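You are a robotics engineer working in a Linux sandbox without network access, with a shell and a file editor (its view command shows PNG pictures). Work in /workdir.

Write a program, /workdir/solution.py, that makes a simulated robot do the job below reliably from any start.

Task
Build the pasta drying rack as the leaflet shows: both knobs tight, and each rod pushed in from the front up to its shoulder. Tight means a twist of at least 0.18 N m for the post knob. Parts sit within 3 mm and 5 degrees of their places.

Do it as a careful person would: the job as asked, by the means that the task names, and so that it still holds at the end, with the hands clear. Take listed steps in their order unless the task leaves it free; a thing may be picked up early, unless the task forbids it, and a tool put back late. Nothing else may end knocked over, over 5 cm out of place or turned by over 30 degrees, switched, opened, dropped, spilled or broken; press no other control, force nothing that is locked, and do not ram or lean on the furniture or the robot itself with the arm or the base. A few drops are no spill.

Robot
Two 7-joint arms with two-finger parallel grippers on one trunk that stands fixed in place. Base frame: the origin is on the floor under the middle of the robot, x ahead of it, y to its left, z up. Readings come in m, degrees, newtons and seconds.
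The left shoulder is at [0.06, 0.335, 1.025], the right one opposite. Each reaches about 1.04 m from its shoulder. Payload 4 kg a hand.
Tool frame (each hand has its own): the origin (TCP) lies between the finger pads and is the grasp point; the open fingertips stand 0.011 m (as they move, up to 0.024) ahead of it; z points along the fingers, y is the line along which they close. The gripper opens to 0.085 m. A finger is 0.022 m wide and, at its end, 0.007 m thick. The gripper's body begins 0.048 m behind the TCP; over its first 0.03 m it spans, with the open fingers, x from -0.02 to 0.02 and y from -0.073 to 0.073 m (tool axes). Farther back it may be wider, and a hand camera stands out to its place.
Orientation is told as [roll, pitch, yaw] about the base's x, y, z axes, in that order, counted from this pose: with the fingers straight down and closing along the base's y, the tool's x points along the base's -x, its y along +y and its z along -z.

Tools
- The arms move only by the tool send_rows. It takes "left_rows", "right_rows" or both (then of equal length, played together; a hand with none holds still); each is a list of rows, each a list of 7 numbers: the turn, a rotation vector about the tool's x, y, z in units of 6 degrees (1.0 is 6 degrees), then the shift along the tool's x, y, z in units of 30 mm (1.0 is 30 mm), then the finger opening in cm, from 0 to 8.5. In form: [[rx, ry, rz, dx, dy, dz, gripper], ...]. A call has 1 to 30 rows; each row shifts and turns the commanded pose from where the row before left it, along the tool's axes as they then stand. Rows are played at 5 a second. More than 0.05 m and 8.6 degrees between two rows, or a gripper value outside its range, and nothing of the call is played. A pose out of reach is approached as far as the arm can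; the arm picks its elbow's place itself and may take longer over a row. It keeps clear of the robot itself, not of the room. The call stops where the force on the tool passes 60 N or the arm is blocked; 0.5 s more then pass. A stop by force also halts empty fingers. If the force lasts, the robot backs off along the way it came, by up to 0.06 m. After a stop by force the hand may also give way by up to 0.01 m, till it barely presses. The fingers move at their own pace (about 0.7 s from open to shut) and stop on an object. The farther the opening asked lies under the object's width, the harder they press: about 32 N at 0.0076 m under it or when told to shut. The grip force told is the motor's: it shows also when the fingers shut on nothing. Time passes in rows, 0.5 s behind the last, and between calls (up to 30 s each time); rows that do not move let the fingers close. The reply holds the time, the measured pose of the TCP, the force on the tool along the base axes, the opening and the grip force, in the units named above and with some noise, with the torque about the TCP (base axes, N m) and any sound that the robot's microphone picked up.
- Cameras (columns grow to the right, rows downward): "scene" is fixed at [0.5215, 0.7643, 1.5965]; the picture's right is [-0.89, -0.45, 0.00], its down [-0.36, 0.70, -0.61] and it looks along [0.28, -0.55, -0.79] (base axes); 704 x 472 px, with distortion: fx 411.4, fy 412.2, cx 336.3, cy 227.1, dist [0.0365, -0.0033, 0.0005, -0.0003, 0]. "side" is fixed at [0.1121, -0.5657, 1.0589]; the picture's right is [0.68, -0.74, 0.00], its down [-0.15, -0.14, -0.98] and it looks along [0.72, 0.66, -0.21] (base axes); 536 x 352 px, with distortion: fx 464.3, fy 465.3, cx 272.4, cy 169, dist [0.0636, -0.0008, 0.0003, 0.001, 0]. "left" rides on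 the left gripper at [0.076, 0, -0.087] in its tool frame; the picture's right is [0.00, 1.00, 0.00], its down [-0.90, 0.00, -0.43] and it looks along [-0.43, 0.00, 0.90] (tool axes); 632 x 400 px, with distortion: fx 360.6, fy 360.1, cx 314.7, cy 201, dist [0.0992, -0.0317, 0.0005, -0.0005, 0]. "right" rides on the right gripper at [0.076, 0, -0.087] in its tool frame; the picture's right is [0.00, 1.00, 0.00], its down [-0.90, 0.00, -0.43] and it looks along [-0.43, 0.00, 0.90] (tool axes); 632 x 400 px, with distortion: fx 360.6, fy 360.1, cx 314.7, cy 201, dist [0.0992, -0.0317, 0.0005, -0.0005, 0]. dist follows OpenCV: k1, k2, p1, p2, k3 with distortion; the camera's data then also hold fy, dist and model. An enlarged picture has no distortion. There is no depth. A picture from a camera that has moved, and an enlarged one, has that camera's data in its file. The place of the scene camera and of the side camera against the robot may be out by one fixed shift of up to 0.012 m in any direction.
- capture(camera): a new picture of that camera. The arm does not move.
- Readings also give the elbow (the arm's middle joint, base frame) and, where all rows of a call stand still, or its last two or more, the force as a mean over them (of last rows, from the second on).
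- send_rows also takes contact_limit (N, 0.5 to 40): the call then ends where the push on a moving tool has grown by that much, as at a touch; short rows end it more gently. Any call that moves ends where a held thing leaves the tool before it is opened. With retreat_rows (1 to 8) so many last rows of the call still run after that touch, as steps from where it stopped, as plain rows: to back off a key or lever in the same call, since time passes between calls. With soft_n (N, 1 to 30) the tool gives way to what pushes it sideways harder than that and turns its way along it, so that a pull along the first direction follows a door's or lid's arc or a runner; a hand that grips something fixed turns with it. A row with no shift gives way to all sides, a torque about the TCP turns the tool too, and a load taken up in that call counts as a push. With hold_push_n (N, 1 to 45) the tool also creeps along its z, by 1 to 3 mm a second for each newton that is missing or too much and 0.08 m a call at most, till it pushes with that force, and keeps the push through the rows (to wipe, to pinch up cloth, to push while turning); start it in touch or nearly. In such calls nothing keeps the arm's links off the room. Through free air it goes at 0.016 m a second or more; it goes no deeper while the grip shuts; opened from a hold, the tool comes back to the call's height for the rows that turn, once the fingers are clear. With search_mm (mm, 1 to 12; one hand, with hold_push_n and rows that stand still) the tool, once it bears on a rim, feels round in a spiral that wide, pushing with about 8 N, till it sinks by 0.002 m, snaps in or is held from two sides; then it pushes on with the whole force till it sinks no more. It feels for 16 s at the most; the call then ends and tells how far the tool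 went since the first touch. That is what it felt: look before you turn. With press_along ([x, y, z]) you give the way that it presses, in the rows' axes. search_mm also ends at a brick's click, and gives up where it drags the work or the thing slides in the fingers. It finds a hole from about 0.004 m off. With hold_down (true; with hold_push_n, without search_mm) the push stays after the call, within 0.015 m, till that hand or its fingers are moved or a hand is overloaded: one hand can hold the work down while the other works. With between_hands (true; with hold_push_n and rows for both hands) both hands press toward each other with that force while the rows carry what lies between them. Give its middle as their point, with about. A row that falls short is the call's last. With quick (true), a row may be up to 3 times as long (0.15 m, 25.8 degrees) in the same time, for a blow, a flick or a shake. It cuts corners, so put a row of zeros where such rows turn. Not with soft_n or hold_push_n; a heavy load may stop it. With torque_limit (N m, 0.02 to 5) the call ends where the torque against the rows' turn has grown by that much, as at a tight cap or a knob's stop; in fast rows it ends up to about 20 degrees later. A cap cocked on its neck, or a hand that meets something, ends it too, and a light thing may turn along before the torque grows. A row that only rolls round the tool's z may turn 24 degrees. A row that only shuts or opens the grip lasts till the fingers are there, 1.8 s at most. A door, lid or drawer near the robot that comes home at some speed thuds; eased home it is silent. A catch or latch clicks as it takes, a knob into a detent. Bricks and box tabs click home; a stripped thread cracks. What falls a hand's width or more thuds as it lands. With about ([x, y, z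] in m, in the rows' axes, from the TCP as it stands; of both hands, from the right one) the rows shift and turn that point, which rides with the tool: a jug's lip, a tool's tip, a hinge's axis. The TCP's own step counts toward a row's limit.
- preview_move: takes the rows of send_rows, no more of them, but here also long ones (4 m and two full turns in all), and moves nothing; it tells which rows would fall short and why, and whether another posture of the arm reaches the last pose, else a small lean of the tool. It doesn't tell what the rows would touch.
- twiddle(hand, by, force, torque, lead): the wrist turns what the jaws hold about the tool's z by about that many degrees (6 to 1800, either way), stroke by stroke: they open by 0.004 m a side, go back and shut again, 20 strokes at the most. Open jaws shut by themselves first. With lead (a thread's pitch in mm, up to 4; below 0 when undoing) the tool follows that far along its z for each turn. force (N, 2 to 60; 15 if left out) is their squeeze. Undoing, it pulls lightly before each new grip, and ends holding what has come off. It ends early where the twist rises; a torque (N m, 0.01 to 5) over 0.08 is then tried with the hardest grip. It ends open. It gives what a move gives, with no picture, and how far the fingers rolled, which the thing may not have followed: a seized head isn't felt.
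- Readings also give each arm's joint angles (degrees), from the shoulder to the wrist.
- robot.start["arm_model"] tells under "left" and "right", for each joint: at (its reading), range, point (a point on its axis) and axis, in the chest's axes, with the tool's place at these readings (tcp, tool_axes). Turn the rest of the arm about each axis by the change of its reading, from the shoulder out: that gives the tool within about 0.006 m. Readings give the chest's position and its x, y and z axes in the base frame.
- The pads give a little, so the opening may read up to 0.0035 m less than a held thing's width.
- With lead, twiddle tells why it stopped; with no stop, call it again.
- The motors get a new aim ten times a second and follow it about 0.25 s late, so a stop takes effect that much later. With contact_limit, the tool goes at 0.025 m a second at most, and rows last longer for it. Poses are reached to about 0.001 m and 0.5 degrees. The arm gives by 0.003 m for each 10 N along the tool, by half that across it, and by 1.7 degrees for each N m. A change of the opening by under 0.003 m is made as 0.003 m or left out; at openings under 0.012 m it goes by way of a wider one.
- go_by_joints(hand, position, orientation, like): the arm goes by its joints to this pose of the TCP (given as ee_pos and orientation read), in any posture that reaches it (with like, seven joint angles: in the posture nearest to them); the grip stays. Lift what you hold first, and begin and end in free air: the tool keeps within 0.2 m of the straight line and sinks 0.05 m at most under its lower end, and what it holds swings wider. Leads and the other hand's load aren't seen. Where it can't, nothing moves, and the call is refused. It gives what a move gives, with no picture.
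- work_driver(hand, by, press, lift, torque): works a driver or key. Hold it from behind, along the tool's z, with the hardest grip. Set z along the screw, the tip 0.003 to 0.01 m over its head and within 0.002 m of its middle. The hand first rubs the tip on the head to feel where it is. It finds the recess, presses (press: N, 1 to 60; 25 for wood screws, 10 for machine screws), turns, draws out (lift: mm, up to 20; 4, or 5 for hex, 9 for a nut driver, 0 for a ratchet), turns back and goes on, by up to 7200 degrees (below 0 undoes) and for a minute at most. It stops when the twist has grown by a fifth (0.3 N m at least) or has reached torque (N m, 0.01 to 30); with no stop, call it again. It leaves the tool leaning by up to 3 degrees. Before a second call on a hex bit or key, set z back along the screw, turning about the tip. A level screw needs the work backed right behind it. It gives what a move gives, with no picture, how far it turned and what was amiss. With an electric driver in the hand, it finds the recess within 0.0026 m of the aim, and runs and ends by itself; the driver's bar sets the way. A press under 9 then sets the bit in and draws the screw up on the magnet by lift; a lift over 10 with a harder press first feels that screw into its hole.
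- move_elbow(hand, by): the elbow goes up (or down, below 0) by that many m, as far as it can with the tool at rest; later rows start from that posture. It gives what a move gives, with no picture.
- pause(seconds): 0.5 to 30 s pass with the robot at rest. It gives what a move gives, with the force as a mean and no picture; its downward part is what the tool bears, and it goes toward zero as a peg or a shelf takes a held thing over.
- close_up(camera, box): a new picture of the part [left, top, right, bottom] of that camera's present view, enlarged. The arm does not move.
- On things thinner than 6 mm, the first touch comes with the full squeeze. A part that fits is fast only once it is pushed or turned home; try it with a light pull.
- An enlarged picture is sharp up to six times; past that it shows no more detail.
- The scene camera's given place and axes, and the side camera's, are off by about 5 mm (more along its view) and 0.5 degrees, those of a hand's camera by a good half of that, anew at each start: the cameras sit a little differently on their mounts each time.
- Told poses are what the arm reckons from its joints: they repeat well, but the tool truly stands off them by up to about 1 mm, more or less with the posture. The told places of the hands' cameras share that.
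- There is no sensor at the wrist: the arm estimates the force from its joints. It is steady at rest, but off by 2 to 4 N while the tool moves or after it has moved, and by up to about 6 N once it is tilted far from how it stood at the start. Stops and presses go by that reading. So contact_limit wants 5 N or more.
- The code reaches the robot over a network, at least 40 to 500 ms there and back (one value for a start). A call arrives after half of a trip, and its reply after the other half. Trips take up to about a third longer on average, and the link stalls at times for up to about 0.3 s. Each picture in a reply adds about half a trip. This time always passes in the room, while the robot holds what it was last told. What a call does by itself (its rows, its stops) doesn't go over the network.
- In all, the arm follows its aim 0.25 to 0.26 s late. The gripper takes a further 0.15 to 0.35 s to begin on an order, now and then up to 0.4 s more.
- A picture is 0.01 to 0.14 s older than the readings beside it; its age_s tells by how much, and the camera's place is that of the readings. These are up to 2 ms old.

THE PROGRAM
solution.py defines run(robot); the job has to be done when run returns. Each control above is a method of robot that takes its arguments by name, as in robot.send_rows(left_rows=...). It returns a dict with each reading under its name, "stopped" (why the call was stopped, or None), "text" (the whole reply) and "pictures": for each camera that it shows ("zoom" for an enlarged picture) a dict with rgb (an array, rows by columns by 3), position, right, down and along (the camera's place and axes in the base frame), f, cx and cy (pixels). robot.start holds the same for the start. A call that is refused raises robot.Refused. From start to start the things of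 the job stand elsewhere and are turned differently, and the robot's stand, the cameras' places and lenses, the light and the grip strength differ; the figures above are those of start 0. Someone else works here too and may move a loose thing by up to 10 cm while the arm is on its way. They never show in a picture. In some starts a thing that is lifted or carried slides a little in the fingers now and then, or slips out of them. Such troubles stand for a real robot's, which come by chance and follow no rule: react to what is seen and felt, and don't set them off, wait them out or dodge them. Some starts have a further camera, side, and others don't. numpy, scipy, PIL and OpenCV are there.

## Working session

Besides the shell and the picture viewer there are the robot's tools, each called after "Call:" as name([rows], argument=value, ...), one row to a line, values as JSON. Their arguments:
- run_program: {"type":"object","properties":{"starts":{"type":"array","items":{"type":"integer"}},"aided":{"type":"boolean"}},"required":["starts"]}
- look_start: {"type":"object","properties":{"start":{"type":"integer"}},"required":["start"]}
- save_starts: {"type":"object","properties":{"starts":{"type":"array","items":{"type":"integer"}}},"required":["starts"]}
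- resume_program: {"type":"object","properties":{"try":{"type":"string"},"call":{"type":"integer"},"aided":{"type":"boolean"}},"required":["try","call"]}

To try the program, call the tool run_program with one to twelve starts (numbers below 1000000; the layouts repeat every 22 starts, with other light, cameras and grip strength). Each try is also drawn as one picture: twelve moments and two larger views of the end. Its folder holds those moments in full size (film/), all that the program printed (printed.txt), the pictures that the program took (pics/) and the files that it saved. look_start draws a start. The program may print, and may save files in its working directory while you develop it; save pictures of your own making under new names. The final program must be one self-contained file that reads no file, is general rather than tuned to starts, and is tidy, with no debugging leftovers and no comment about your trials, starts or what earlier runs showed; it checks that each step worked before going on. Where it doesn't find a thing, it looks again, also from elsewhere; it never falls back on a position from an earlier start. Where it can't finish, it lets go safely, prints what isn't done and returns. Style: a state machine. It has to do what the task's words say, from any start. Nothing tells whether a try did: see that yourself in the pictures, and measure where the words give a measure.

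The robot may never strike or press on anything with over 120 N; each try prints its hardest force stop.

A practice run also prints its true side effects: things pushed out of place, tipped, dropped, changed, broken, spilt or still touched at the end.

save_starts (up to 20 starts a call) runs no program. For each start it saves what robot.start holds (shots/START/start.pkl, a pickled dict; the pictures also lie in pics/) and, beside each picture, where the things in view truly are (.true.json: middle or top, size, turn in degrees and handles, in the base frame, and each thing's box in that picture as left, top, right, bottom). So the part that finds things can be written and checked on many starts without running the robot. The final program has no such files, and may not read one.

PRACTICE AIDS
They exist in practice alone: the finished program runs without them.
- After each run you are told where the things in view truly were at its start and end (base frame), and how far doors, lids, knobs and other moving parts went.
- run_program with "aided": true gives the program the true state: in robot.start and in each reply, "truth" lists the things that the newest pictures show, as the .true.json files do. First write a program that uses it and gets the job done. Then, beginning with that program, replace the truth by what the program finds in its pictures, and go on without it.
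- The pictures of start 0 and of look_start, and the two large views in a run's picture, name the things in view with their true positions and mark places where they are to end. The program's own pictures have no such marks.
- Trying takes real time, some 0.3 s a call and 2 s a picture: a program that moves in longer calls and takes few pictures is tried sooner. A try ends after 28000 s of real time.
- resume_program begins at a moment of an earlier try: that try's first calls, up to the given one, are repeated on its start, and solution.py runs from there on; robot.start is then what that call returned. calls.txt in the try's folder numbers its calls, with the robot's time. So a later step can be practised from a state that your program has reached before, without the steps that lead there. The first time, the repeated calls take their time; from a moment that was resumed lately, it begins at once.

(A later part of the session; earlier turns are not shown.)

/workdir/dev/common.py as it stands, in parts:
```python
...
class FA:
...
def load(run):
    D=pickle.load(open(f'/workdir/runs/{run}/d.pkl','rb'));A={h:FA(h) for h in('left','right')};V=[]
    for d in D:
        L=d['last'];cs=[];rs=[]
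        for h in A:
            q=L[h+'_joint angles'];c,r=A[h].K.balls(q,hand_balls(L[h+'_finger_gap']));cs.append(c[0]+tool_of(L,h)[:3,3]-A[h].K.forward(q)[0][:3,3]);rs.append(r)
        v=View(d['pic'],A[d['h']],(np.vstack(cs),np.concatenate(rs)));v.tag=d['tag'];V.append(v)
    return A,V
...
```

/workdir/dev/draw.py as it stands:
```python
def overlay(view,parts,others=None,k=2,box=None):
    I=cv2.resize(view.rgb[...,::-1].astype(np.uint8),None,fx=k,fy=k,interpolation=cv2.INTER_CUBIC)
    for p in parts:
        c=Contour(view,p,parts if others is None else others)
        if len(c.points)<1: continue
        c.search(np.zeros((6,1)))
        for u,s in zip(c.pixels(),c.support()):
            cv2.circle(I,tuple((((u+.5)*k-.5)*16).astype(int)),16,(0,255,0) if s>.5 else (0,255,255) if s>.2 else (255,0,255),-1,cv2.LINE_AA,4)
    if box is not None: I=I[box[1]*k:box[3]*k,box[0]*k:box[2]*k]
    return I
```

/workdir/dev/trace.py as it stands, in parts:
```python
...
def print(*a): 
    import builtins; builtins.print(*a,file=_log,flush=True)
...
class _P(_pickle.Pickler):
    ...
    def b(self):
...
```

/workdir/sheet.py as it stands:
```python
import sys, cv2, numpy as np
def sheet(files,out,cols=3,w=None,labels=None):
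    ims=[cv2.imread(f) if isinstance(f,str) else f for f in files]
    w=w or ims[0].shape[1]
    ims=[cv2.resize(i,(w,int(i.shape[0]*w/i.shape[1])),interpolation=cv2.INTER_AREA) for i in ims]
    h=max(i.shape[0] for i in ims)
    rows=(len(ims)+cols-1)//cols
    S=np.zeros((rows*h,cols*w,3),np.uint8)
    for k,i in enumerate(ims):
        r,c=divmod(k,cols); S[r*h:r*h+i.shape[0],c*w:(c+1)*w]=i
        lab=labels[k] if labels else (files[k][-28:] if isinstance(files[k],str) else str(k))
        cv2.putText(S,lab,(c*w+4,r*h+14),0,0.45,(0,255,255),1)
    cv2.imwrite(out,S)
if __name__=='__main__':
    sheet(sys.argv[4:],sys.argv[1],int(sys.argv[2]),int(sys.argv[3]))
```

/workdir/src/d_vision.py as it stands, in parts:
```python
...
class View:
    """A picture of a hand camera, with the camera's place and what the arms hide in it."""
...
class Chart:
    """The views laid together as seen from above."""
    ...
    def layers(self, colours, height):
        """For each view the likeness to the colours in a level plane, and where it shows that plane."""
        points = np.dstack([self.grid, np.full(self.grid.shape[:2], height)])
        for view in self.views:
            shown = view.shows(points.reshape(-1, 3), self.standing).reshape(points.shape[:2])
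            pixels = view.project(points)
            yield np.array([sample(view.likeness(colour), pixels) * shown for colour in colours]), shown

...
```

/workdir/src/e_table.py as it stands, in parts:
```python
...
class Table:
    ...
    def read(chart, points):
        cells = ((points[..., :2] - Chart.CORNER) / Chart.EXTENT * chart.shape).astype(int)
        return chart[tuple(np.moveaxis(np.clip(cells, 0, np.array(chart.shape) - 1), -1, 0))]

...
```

```bash
cd /workdir && grep -h 'twists\|screwed\|resists\|== tighten\|== release .* knob\|home .* knob' runs/027_start6/log.txt runs/027_start8/log.txt | cut -c1-200 | tr '\n' ' ' | sed 's/    resists / /g; s/\[[0-9]*s cpu/\n&/g' | tr -s ' '; grep -h ' gap ' runs/027_start6/log.txt | tr '\n' ' '
```

```text
[610s cpu 72] #33 call 298 == release right knob screwed (720,) False [ 6.3 45.2 -16.8 53.6 -12.5 64.6 56.3] twists 6>10 -6>-11 13>4 11>0 27>-2 7>9 3>13 13>-3 
[685s cpu 72] #35 call 332 == tighten right knob screwed (900,) False [ 7.8 43.2 -11.6 56. -18.1 64. 59.1] twists -8>-10 21>5 8>6 25>20 9>7 7>-7 2>4 20>28 17>6 1>16 
[788s cpu 73] #37 call 378 == tighten right knob False False False False True True screwed (900,) True [ 48.8 45.3 34.2 56.1 -1.3 63.2 -49.3] twists 2>-3 9>2 3>6 11>10 -1>-4 9>5 -5>3 4>3 45>4 23>5 12>1 31>6 2>-10 11>-7 10>-3 55>11 28>22 23>3 18>12 home right knob True [-0.3 0.9 0.2] 
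[1112s cpu 89] #52 call 541 == release left knob screwed (720,) False [ 13.6 39.9 -18.7 63.8 46.7 68.2 -79.4] twists 5>-8 4>-7 -6>6 -3>-5 -10>-11 -4>-3 -5>-1 5>1 
[1190s cpu 90] #54 call 575 == tighten left knob screwed (900,) False [ 23.8 45.9 6.3 49.2 24.7 77.2 -77.3] twists 7>0 5>5 -13>-15 -5>-2 0>-7 0>-6 -1>-17 10>-4 
[1286s cpu 90] #56 call 613 == tighten left knob False False False True True screwed (900,) True [-23.2 53.9 -56.1 51.2 18.9 71.7 52.7] twists 1>1 -10>-11 -3>-4 -9>-11 -4>2 4>2 -5>-10 -7>-9 42>-13 -20>-8 -9>-10 -6>-8 38>-2 5>-3 -5>-11 -8>-10 home left knob True [-0.2 0.3 0.1] home right knob True [-0.4 0.8 0.2] home left knob True [-0.6 0.8 0.1] 
[601s cpu 69] #39 call 295 == release right knob screwed (720,) False [ -5.9 41.7 -18.7 59.1 -16.1 74.6 81.1] twists -19>-43 -11>-18 -17>2 -10>-12 -22>-32 -14>-20 
[666s cpu 69] #41 call 321 == tighten right knob screwed (900,) False [-13.1 38.3 -31.4 70. -8. 60.7 63. ] twists -16>-39 -15>-18 -15>-27 -21>-15 -25>-16 -28>-17 -32>-30 -18>-15 
[758s cpu 70] #43 call 358 == tighten right knob False False False True True screwed (900,) True [ 47.2 36.5 32.4 72.3 7.6 59.2 -61. ] twists -12>-22 -23>-23 -38>-40 -36>-30 -8>-9 -6>-30 -13>-28 3>-42 -35>-42 -5>-13 -10>-19 -1>-22 -8>-22 -18>-25 -13>-21 home right knob True [-0.3 0.9 0.1]     gap 0.024 37.1     gap 0.024 36.6     gap 0.0299 36.9     gap 0.0299 37.2     gap 0.0299 36.3     gap 0.0292 37.3     gap 0.0292 36.9     gap 0.0296 37.0     gap 0.0136 36.5     gap 0.0136 36.9     gap 0.0136 36.6     gap 0.0136 36.7     gap 0.0136 37.3     gap 0.0136 36.8 
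```

```bash
cd /workdir && ls dev; python3 - <<'E'
import pickle,json
T=pickle.load(open('truth_all.pkl','rb'));print(type(T),list(T)[:30]);t=T[4];print(type(t));
for x in (t if isinstance(t,list) else t.items()): print(str(x)[:200])
for s in range(22):
    f=[x for x in T[s] if 'foot' in x['name']][0];l=[x for x in T[s] if 'leaf' in x['name']][0];print(s,f['middle'],f.get('turn_deg',f.get('turn')),l['middle'],end=' | ')
E
```

```text
collect.py
common.py
draw.py
exp.py
fix.py
t2.py
t3.py
t4.py
t5.py
t6.py
t_kin.py
t_vis.py
trace.py
x1.py
<class 'dict'> [0, 1, 2, 3, 4, 5, 6, 7, 8, 9, 10, 11, 12, 13, 14, 15, 16, 17, 18, 19, 20, 21]
<class 'list'>
{'name': 'pasta rack foot', 'centre': [0.662, 0.013, 0.755], 'size': [0.34, 0.12, 0.03], 'yaw': 17.0, 'tilt': 0, 'foot_top_z': [0.74, 0.77], 'box': [119, 134, 308, 371]}
{'name': 'rack post', 'centre': [0.606, 0.414, 0.752], 'size': [0.024, 0.024, 0.251], 'yaw': -90.0, 'tilt': 90, 'foot_top_z': [0.74, 0.764], 'box': [504, 136, 574, 303]}
{'name': 'rack post', 'centre': [0.621, 0.499, 0.752], 'size': [0.024, 0.024, 0.251], 'yaw': -91.0, 'tilt': 90, 'foot_top_z': [0.74, 0.764], 'box': [562, 149, 647, 321]}
{'name': 'cross beam', 'centre': [0.626, 0.339, 0.754], 'size': [0.32, 0.03, 0.028], 'yaw': 6.0, 'tilt': 0, 'foot_top_z': [0.74, 0.768], 'box': [454, 122, 503, 277]}
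{'name': 'drying rod', 'centre': [0.629, -0.129, 0.764], 'size': [0.014, 0.23, 0.014], 'yaw': -91.0, 'tilt': 8, 'foot_top_z': [0.756, 0.772], 'box': [86, 162, 129, 290]}
{'name': 'drying rod', 'centre': [0.628, -0.165, 0.764], 'size': [0.014, 0.23, 0.014], 'yaw': -91.0, 'tilt': 8, 'foot_top_z': [0.756, 0.772], 'box': [52, 161, 108, 315]}
{'name': 'drying rod', 'centre': [0.627, -0.201, 0.764], 'size': [0.014, 0.23, 0.014], 'yaw': -91.0, 'tilt': 8, 'foot_top_z': [0.756, 0.772], 'box': [18, 160, 83, 319]}
{'name': 'drying rod', 'centre': [0.627, -0.237, 0.764], 'size': [0.014, 0.23, 0.014], 'yaw': -91.0, 'tilt': 8, 'foot_top_z': [0.756, 0.772], 'box': [-16, 159, 56, 319]}
{'name': 'drying rod', 'centre': [0.626, -0.273, 0.764], 'size': [0.014, 0.23, 0.014], 'yaw': -91.0, 'tilt': 8, 'foot_top_z': [0.756, 0.772], 'box': [-18, 199, 29, 318]}
{'name': 'drying rod', 'centre': [0.621, -0.377, 0.747], 'size': [0.014, 0.23, 0.014], 'yaw': 74.0, 'tilt': 0, 'foot_top_z': [0.74, 0.754]}
{'name': 'post knob', 'centre': [0.492, 0.206, 0.757], 'size': [0.03, 0.029, 0.035], 'yaw': -167.0, 'tilt': 0, 'foot_top_z': [0.74, 0.775], 'box': [367, 136, 394, 165]}
{'name': 'post knob', 'centre': [0.713, 0.27, 0.757], 'size': [0.03, 0.029, 0.035], 'yaw': -147.0, 'tilt': 0, 'foot_top_z': [0.74, 0.775], 'box': [401, 283, 424, 312]}
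{'name': 'rod rest', 'centre': [0.622, -0.218, 0.752], 'size': [0.21, 0.14, 0.025], 'yaw': -91.0, 'tilt': 0, 'foot_top_z': [0.74, 0.765], 'box': [-18, 184, 144, 288]}Traceback (most recent call last):
  File "<stdin>", line 5, in <module>
IndexError: list index out of range
```

```bash
cd /workdir && python3 - <<'E'
import pickle,json
T=pickle.load(open('truth_all.pkl','rb'))
for s in range(22):
    f=[x for x in T[s] if 'foot' in x['name']][0];l=[x for x in T[s] if 'leaf' in x['name']];print(s,len(T[s]),f['centre'][:2],f['yaw'],l and (l[0]['centre'][:2],l[0]['yaw']),end=' | ')
print([x for x in T[8] if 'leaf' in x['name']])
E
head -c 700 shots/0/pics/000_scene.true.json; echo; sed -n 1,12p dev/t_kin.py | cut -c1-200; cat dev/t_vis.py | cut -c1-220
```

```text
0 13 [0.902, 0.139] -82.0 [] | 1 13 [0.815, 0.137] -122.0 [] | 2 13 [0.745, 0.185] -99.0 [] | 3 13 [0.761, 0.127] 96.0 [] | 4 13 [0.662, 0.013] 17.0 [] | 5 13 [0.704, 0.107] 0.0 [] | 6 13 [0.714, 0.091] -96.0 [] | 7 13 [0.7, 0.067] -72.0 [] | 8 14 [0.67, -0.011] -95.0 ([0.921, 0.059], -99.0) | 9 13 [0.755, 0.113] -96.0 [] | 10 13 [0.722, 0.124] -95.0 [] | 11 13 [0.676, 0.033] 99.0 [] | 12 13 [0.722, 0.073] 96.0 [] | 13 13 [0.82, 0.041] -102.0 [] | 14 13 [0.848, 0.056] -82.0 [] | 15 13 [0.753, 0.115] 72.0 [] | 16 13 [0.773, 0.189] -99.0 [] | 17 13 [0.759, 0.072] 68.0 [] | 18 13 [0.846, 0.18] -92.0 [] | 19 13 [0.682, 0.154] -102.0 [] | 20 13 [0.72, 0.004] 179.0 [] | 21 13 [0.812, 0.137] 90.0 [] | [{'name': 'leaflet', 'centre': [0.921, 0.059, 0.873], 'size': [0.42, 0.193, 0.265], 'yaw': -99.0, 'tilt': 0, 'foot_top_z': [0.74, 1.005], 'box': [142, 320, 442, 406]}]
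{"time_s": 0.0, "things": [{"name": "pasta rack foot", "centre": [0.902, 0.139, 0.755], "size": [0.34, 0.12, 0.03], "yaw": -82.0, "tilt": 0, "foot_top_z": [0.74, 0.77], "box": [272, 157, 360, 265]}, {"name": "rack post", "centre": [0.719, 0.459, 0.752], "size": [0.024, 0.024, 0.251], "yaw": -94.0, "tilt": 90, "foot_top_z": [0.74, 0.764], "box": [274, 308, 377, 371]}, {"name": "rack post", "centre": [0.75, 0.552, 0.752], "size": [0.024, 0.024, 0.251], "yaw": -72.0, "tilt": 90, "foot_top_z": [0.74, 0.764], "box": [228, 355, 349, 386]}, {"name": "cross beam", "centre": [0.753, 0.372, 0.754], "size": [0.32, 0.03, 0.028], "yaw": -175.0, "tilt": 0, "foot_top_z": [0.74, 0.768], "box": [262, 267, 39
exec(open('src/a_base.py').read());exec(open('src/c_kin.py').read())
import pickle
s=pickle.load(open('shots/0/start.pkl','rb'))
D=pickle.load(open('runs/013_start8/d.pkl','rb'))
np.set_printoptions(precision=4,suppress=True,linewidth=170)
for h in('left','right'):
    K=Linkage(s['arm_model'][h],pose(s['chest position'],np.array(s['chest axes']).T));print(K.shoulder,K.lengths)
    for L in [s]+[d['last'] for d in D if d['h']==h][-8::2]:
        T=pose(L[h+'_ee_pos'],Rotation.from_euler('xyz',L[h+'_orientation'],degrees=True).as_matrix()@np.diag([-1,1,-1]))
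        q=np.array(L[h+'_joint angles']);F,e=K.forward(q)
        P=K.postures(T);i=np.abs(P-q).sum(1).argmin()
        print(np.round(apart(F,T),3),e-L[h+'_elbow'],(P[i]-q).round(),np.round(apart(K.forward(P[i])[0],T),4),K.strain(q))
exec(open('/workdir/dev/common.py').read())
import collections
R=collections.defaultdict(list)
NAMES={'foot':'pasta rack foot','post':'rack post','beam':'cross beam','rod':'drying rod','knob':'post knob','rod rest':'rod rest'}
for run in sys.argv[1:]:
    A,V=load(run);t=time.time();SV=[v for v in V if v.tag=='survey'];tr=TRUTH[int(run.split('start')[1])%22]
    T=Table(1);T.find_top(SV);h0=T.height;T.find_missing(SV);t1=time.time()-t;T.find_room(SV);T.calibrate(V)
    sup=fit(V,{p:FOUND_LEEWAY for p in T.parts},T.parts)
    print(run,round(h0,3),round(T.height,4),[s.name for s in T.missing()],f'{t1:.0f} {time.time()-t:.0f}s',[np.r_[a.mount[:3]*1000,np.degrees(a.mount[3:])].round(1) for a in A.values()],np.std([np.r_[v.nudge[:3]*1000,np.
    out=[]
    for p in T.parts:
        e=min(((p.middle-o['centre'])*1000 for o in tr if o['name']==NAMES[p.shape.name]),key=norm);out.append(f'{p.shape.name} {sup[p]:.2f} {e[0]:.1f},{e[1]:.1f},{e[2]:.1f}')
        for v in V:
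            c=Contour(v,p,T.parts)
            if len(c.points)<4: continue
            c.search(np.zeros((6,1)));g=c.slopes()[0][:,:3]@p.pose[:3,:3];m=c.misses()/norm(g,axis=1)*1000;n=unit(g)
            for P,nn,mm,q,col in zip(c.points*1000,n,m,c.quality,c.colours):
                if q<.2: continue
                if p.shape is KNOB: key=round(P[2]/3)*3
                elif col=='hole': key=int(abs(P[2])>130)
                elif p.shape in(FOOT,REST): key=(round(P[2]/10)*10,'xyz'[np.abs(nn).argmax()])
                elif abs(nn[2])>.7: key=('end',round(P[2]))
                else: key=('side',round(np.abs(P[:2]).max()) if p.shape is not ROD else round(norm(P[:2])),int(np.abs(nn[:2]).min()>.4))
                R[p.shape.name,str(col),key].append(mm)
    print('   ',' | '.join(out))
for k in sorted(R,key=str):
    if len(R[k])>25: print(k,len(R[k]),round(np.median(R[k]),2),round(np.std(R[k]),2),end='; ')
```

```bash
cd /workdir && cat > dev/t6.py <<'E'
exec(open('dev/common.py').read())
import json
LF={}
for f in glob.glob('shots/*/pics/*.true.json'):
    for t in json.load(open(f))['things']:
        if t['name']=='leaflet': LF[int(f.split('/')[1])%22]=t
ims=[];M={}
for s in range(22):
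    S=pickle.load(open(f'shots/{s}/start.pkl','rb'))
    V=[View(p,FA('left'),(np.array([[9,9,9.]]),np.array([.01]))) for p in S['pictures'].values()]
    ch=Chart(V);L=list(ch.layers(['table'],.74));blue=np.any([b[0]>.4 for b,_ in L],axis=0)
    lab,n=ndimage.label(ndimage.binary_opening(blue,iterations=4));cells=np.argwhere(lab.T==np.bincount(lab[lab>0]).argmax())
    lo,hi=cells.min(0)[::-1]*.003+Chart.CORNER,cells.max(0)[::-1]*.003+Chart.CORNER
    print(s,lo,hi,LF.get(s,{}).get('centre'),LF.get(s,{}).get('yaw'),S['chest position'][2])
E
python3 dev/t6.py; grep -ho 'leaflet middle[^;]*' runs/*/printed.txt | head -3
```

```text
Traceback (most recent call last):
  File "/workdir/dev/t6.py", line 10, in <module>
    V=[View(p,FA('left'),(np.array([[9,9,9.]]),np.array([.01]))) for p in S['pictures'].values()]
       ~~~~^^^^^^^^^^^^^^^^^^^^^^^^^^^^^^^^^^^^^^^^^^^^^^^^^^^^^
  File "/workdir/src/d_vision.py", line 35, in __init__
    self.arm_range = self.range_to(*arm_balls)
                     ~~~~~~~~~~~~~^^^^^^^^^^^^
  File "/workdir/src/d_vision.py", line 50, in range_to
    return np.where(inside > 0, along, np.inf).min(axis=1).reshape(pixels.shape[:2])
           ~~~~~~~~~~~~~~~~~~~~~~~~~~~~~~~~~~~~~~~^^^^^^^^
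ValueError: zero-size array to reduction operation minimum which has no identity
```

```bash
cd /workdir && sed -i 's/return np.where(inside > 0, along, np.inf).min(axis=1).reshape/return np.where(inside > 0, along, np.inf).min(axis=1, initial=np.inf).reshape/' src/d_vision.py && python3 dev/t6.py
```

```text
0 [ 0.51 -0.97] [1.28 0.89] None None 1.0248
1 [ 0.4  -0.99] [1.25 0.85] None None 1.0248
2 [ 0.43 -0.95] [1.19 0.99] None None 1.0249
3 [ 0.44 -0.63] [1.2  0.87] None None 1.0248
4 [ 0.28 -1.  ] [1.2  0.82] None None 1.0247
5 [ 0.42 -0.95] [1.18 0.88] None None 1.0249
6 [ 0.34 -0.94] [1.18 0.83] None None 1.0247
7 [ 0.34 -1.  ] [1.14 0.75] None None 1.0247
8 [ 0.37 -0.75] [1.15 0.78] [0.921, 0.059, 0.873] -99.0 1.0248
9 [ 0.38 -0.96] [1.22 0.79] None None 1.0247
10 [ 0.44 -0.56] [1.18 0.91] None None 1.0249
11 [ 0.39 -1.  ] [1.15 0.8 ] None None 1.0247
12 [ 0.24 -1.  ] [1.17 0.77] None None 1.0247
13 [ 0.49 -0.69] [1.23 0.75] None None 1.0248
14 [ 0.45 -1.  ] [1.25 0.83] None None 1.0246
15 [ 0.23 -0.98] [1.2  0.68] None None 1.0248
16 [ 0.3  -0.94] [1.18 0.92] None None 1.0248
17 [ 0.44 -1.  ] [1.17 0.76] None None 1.0249
18 [ 0.51 -0.9 ] [1.28 0.87] None None 1.0248
19 [ 0.4  -0.93] [1.12 0.88] None None 1.0249
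20 [ 0.35 -1.  ] [1.21 0.75] None None 1.0248
21 [ 0.46 -0.85] [1.22 0.85] None None 1.0248
```

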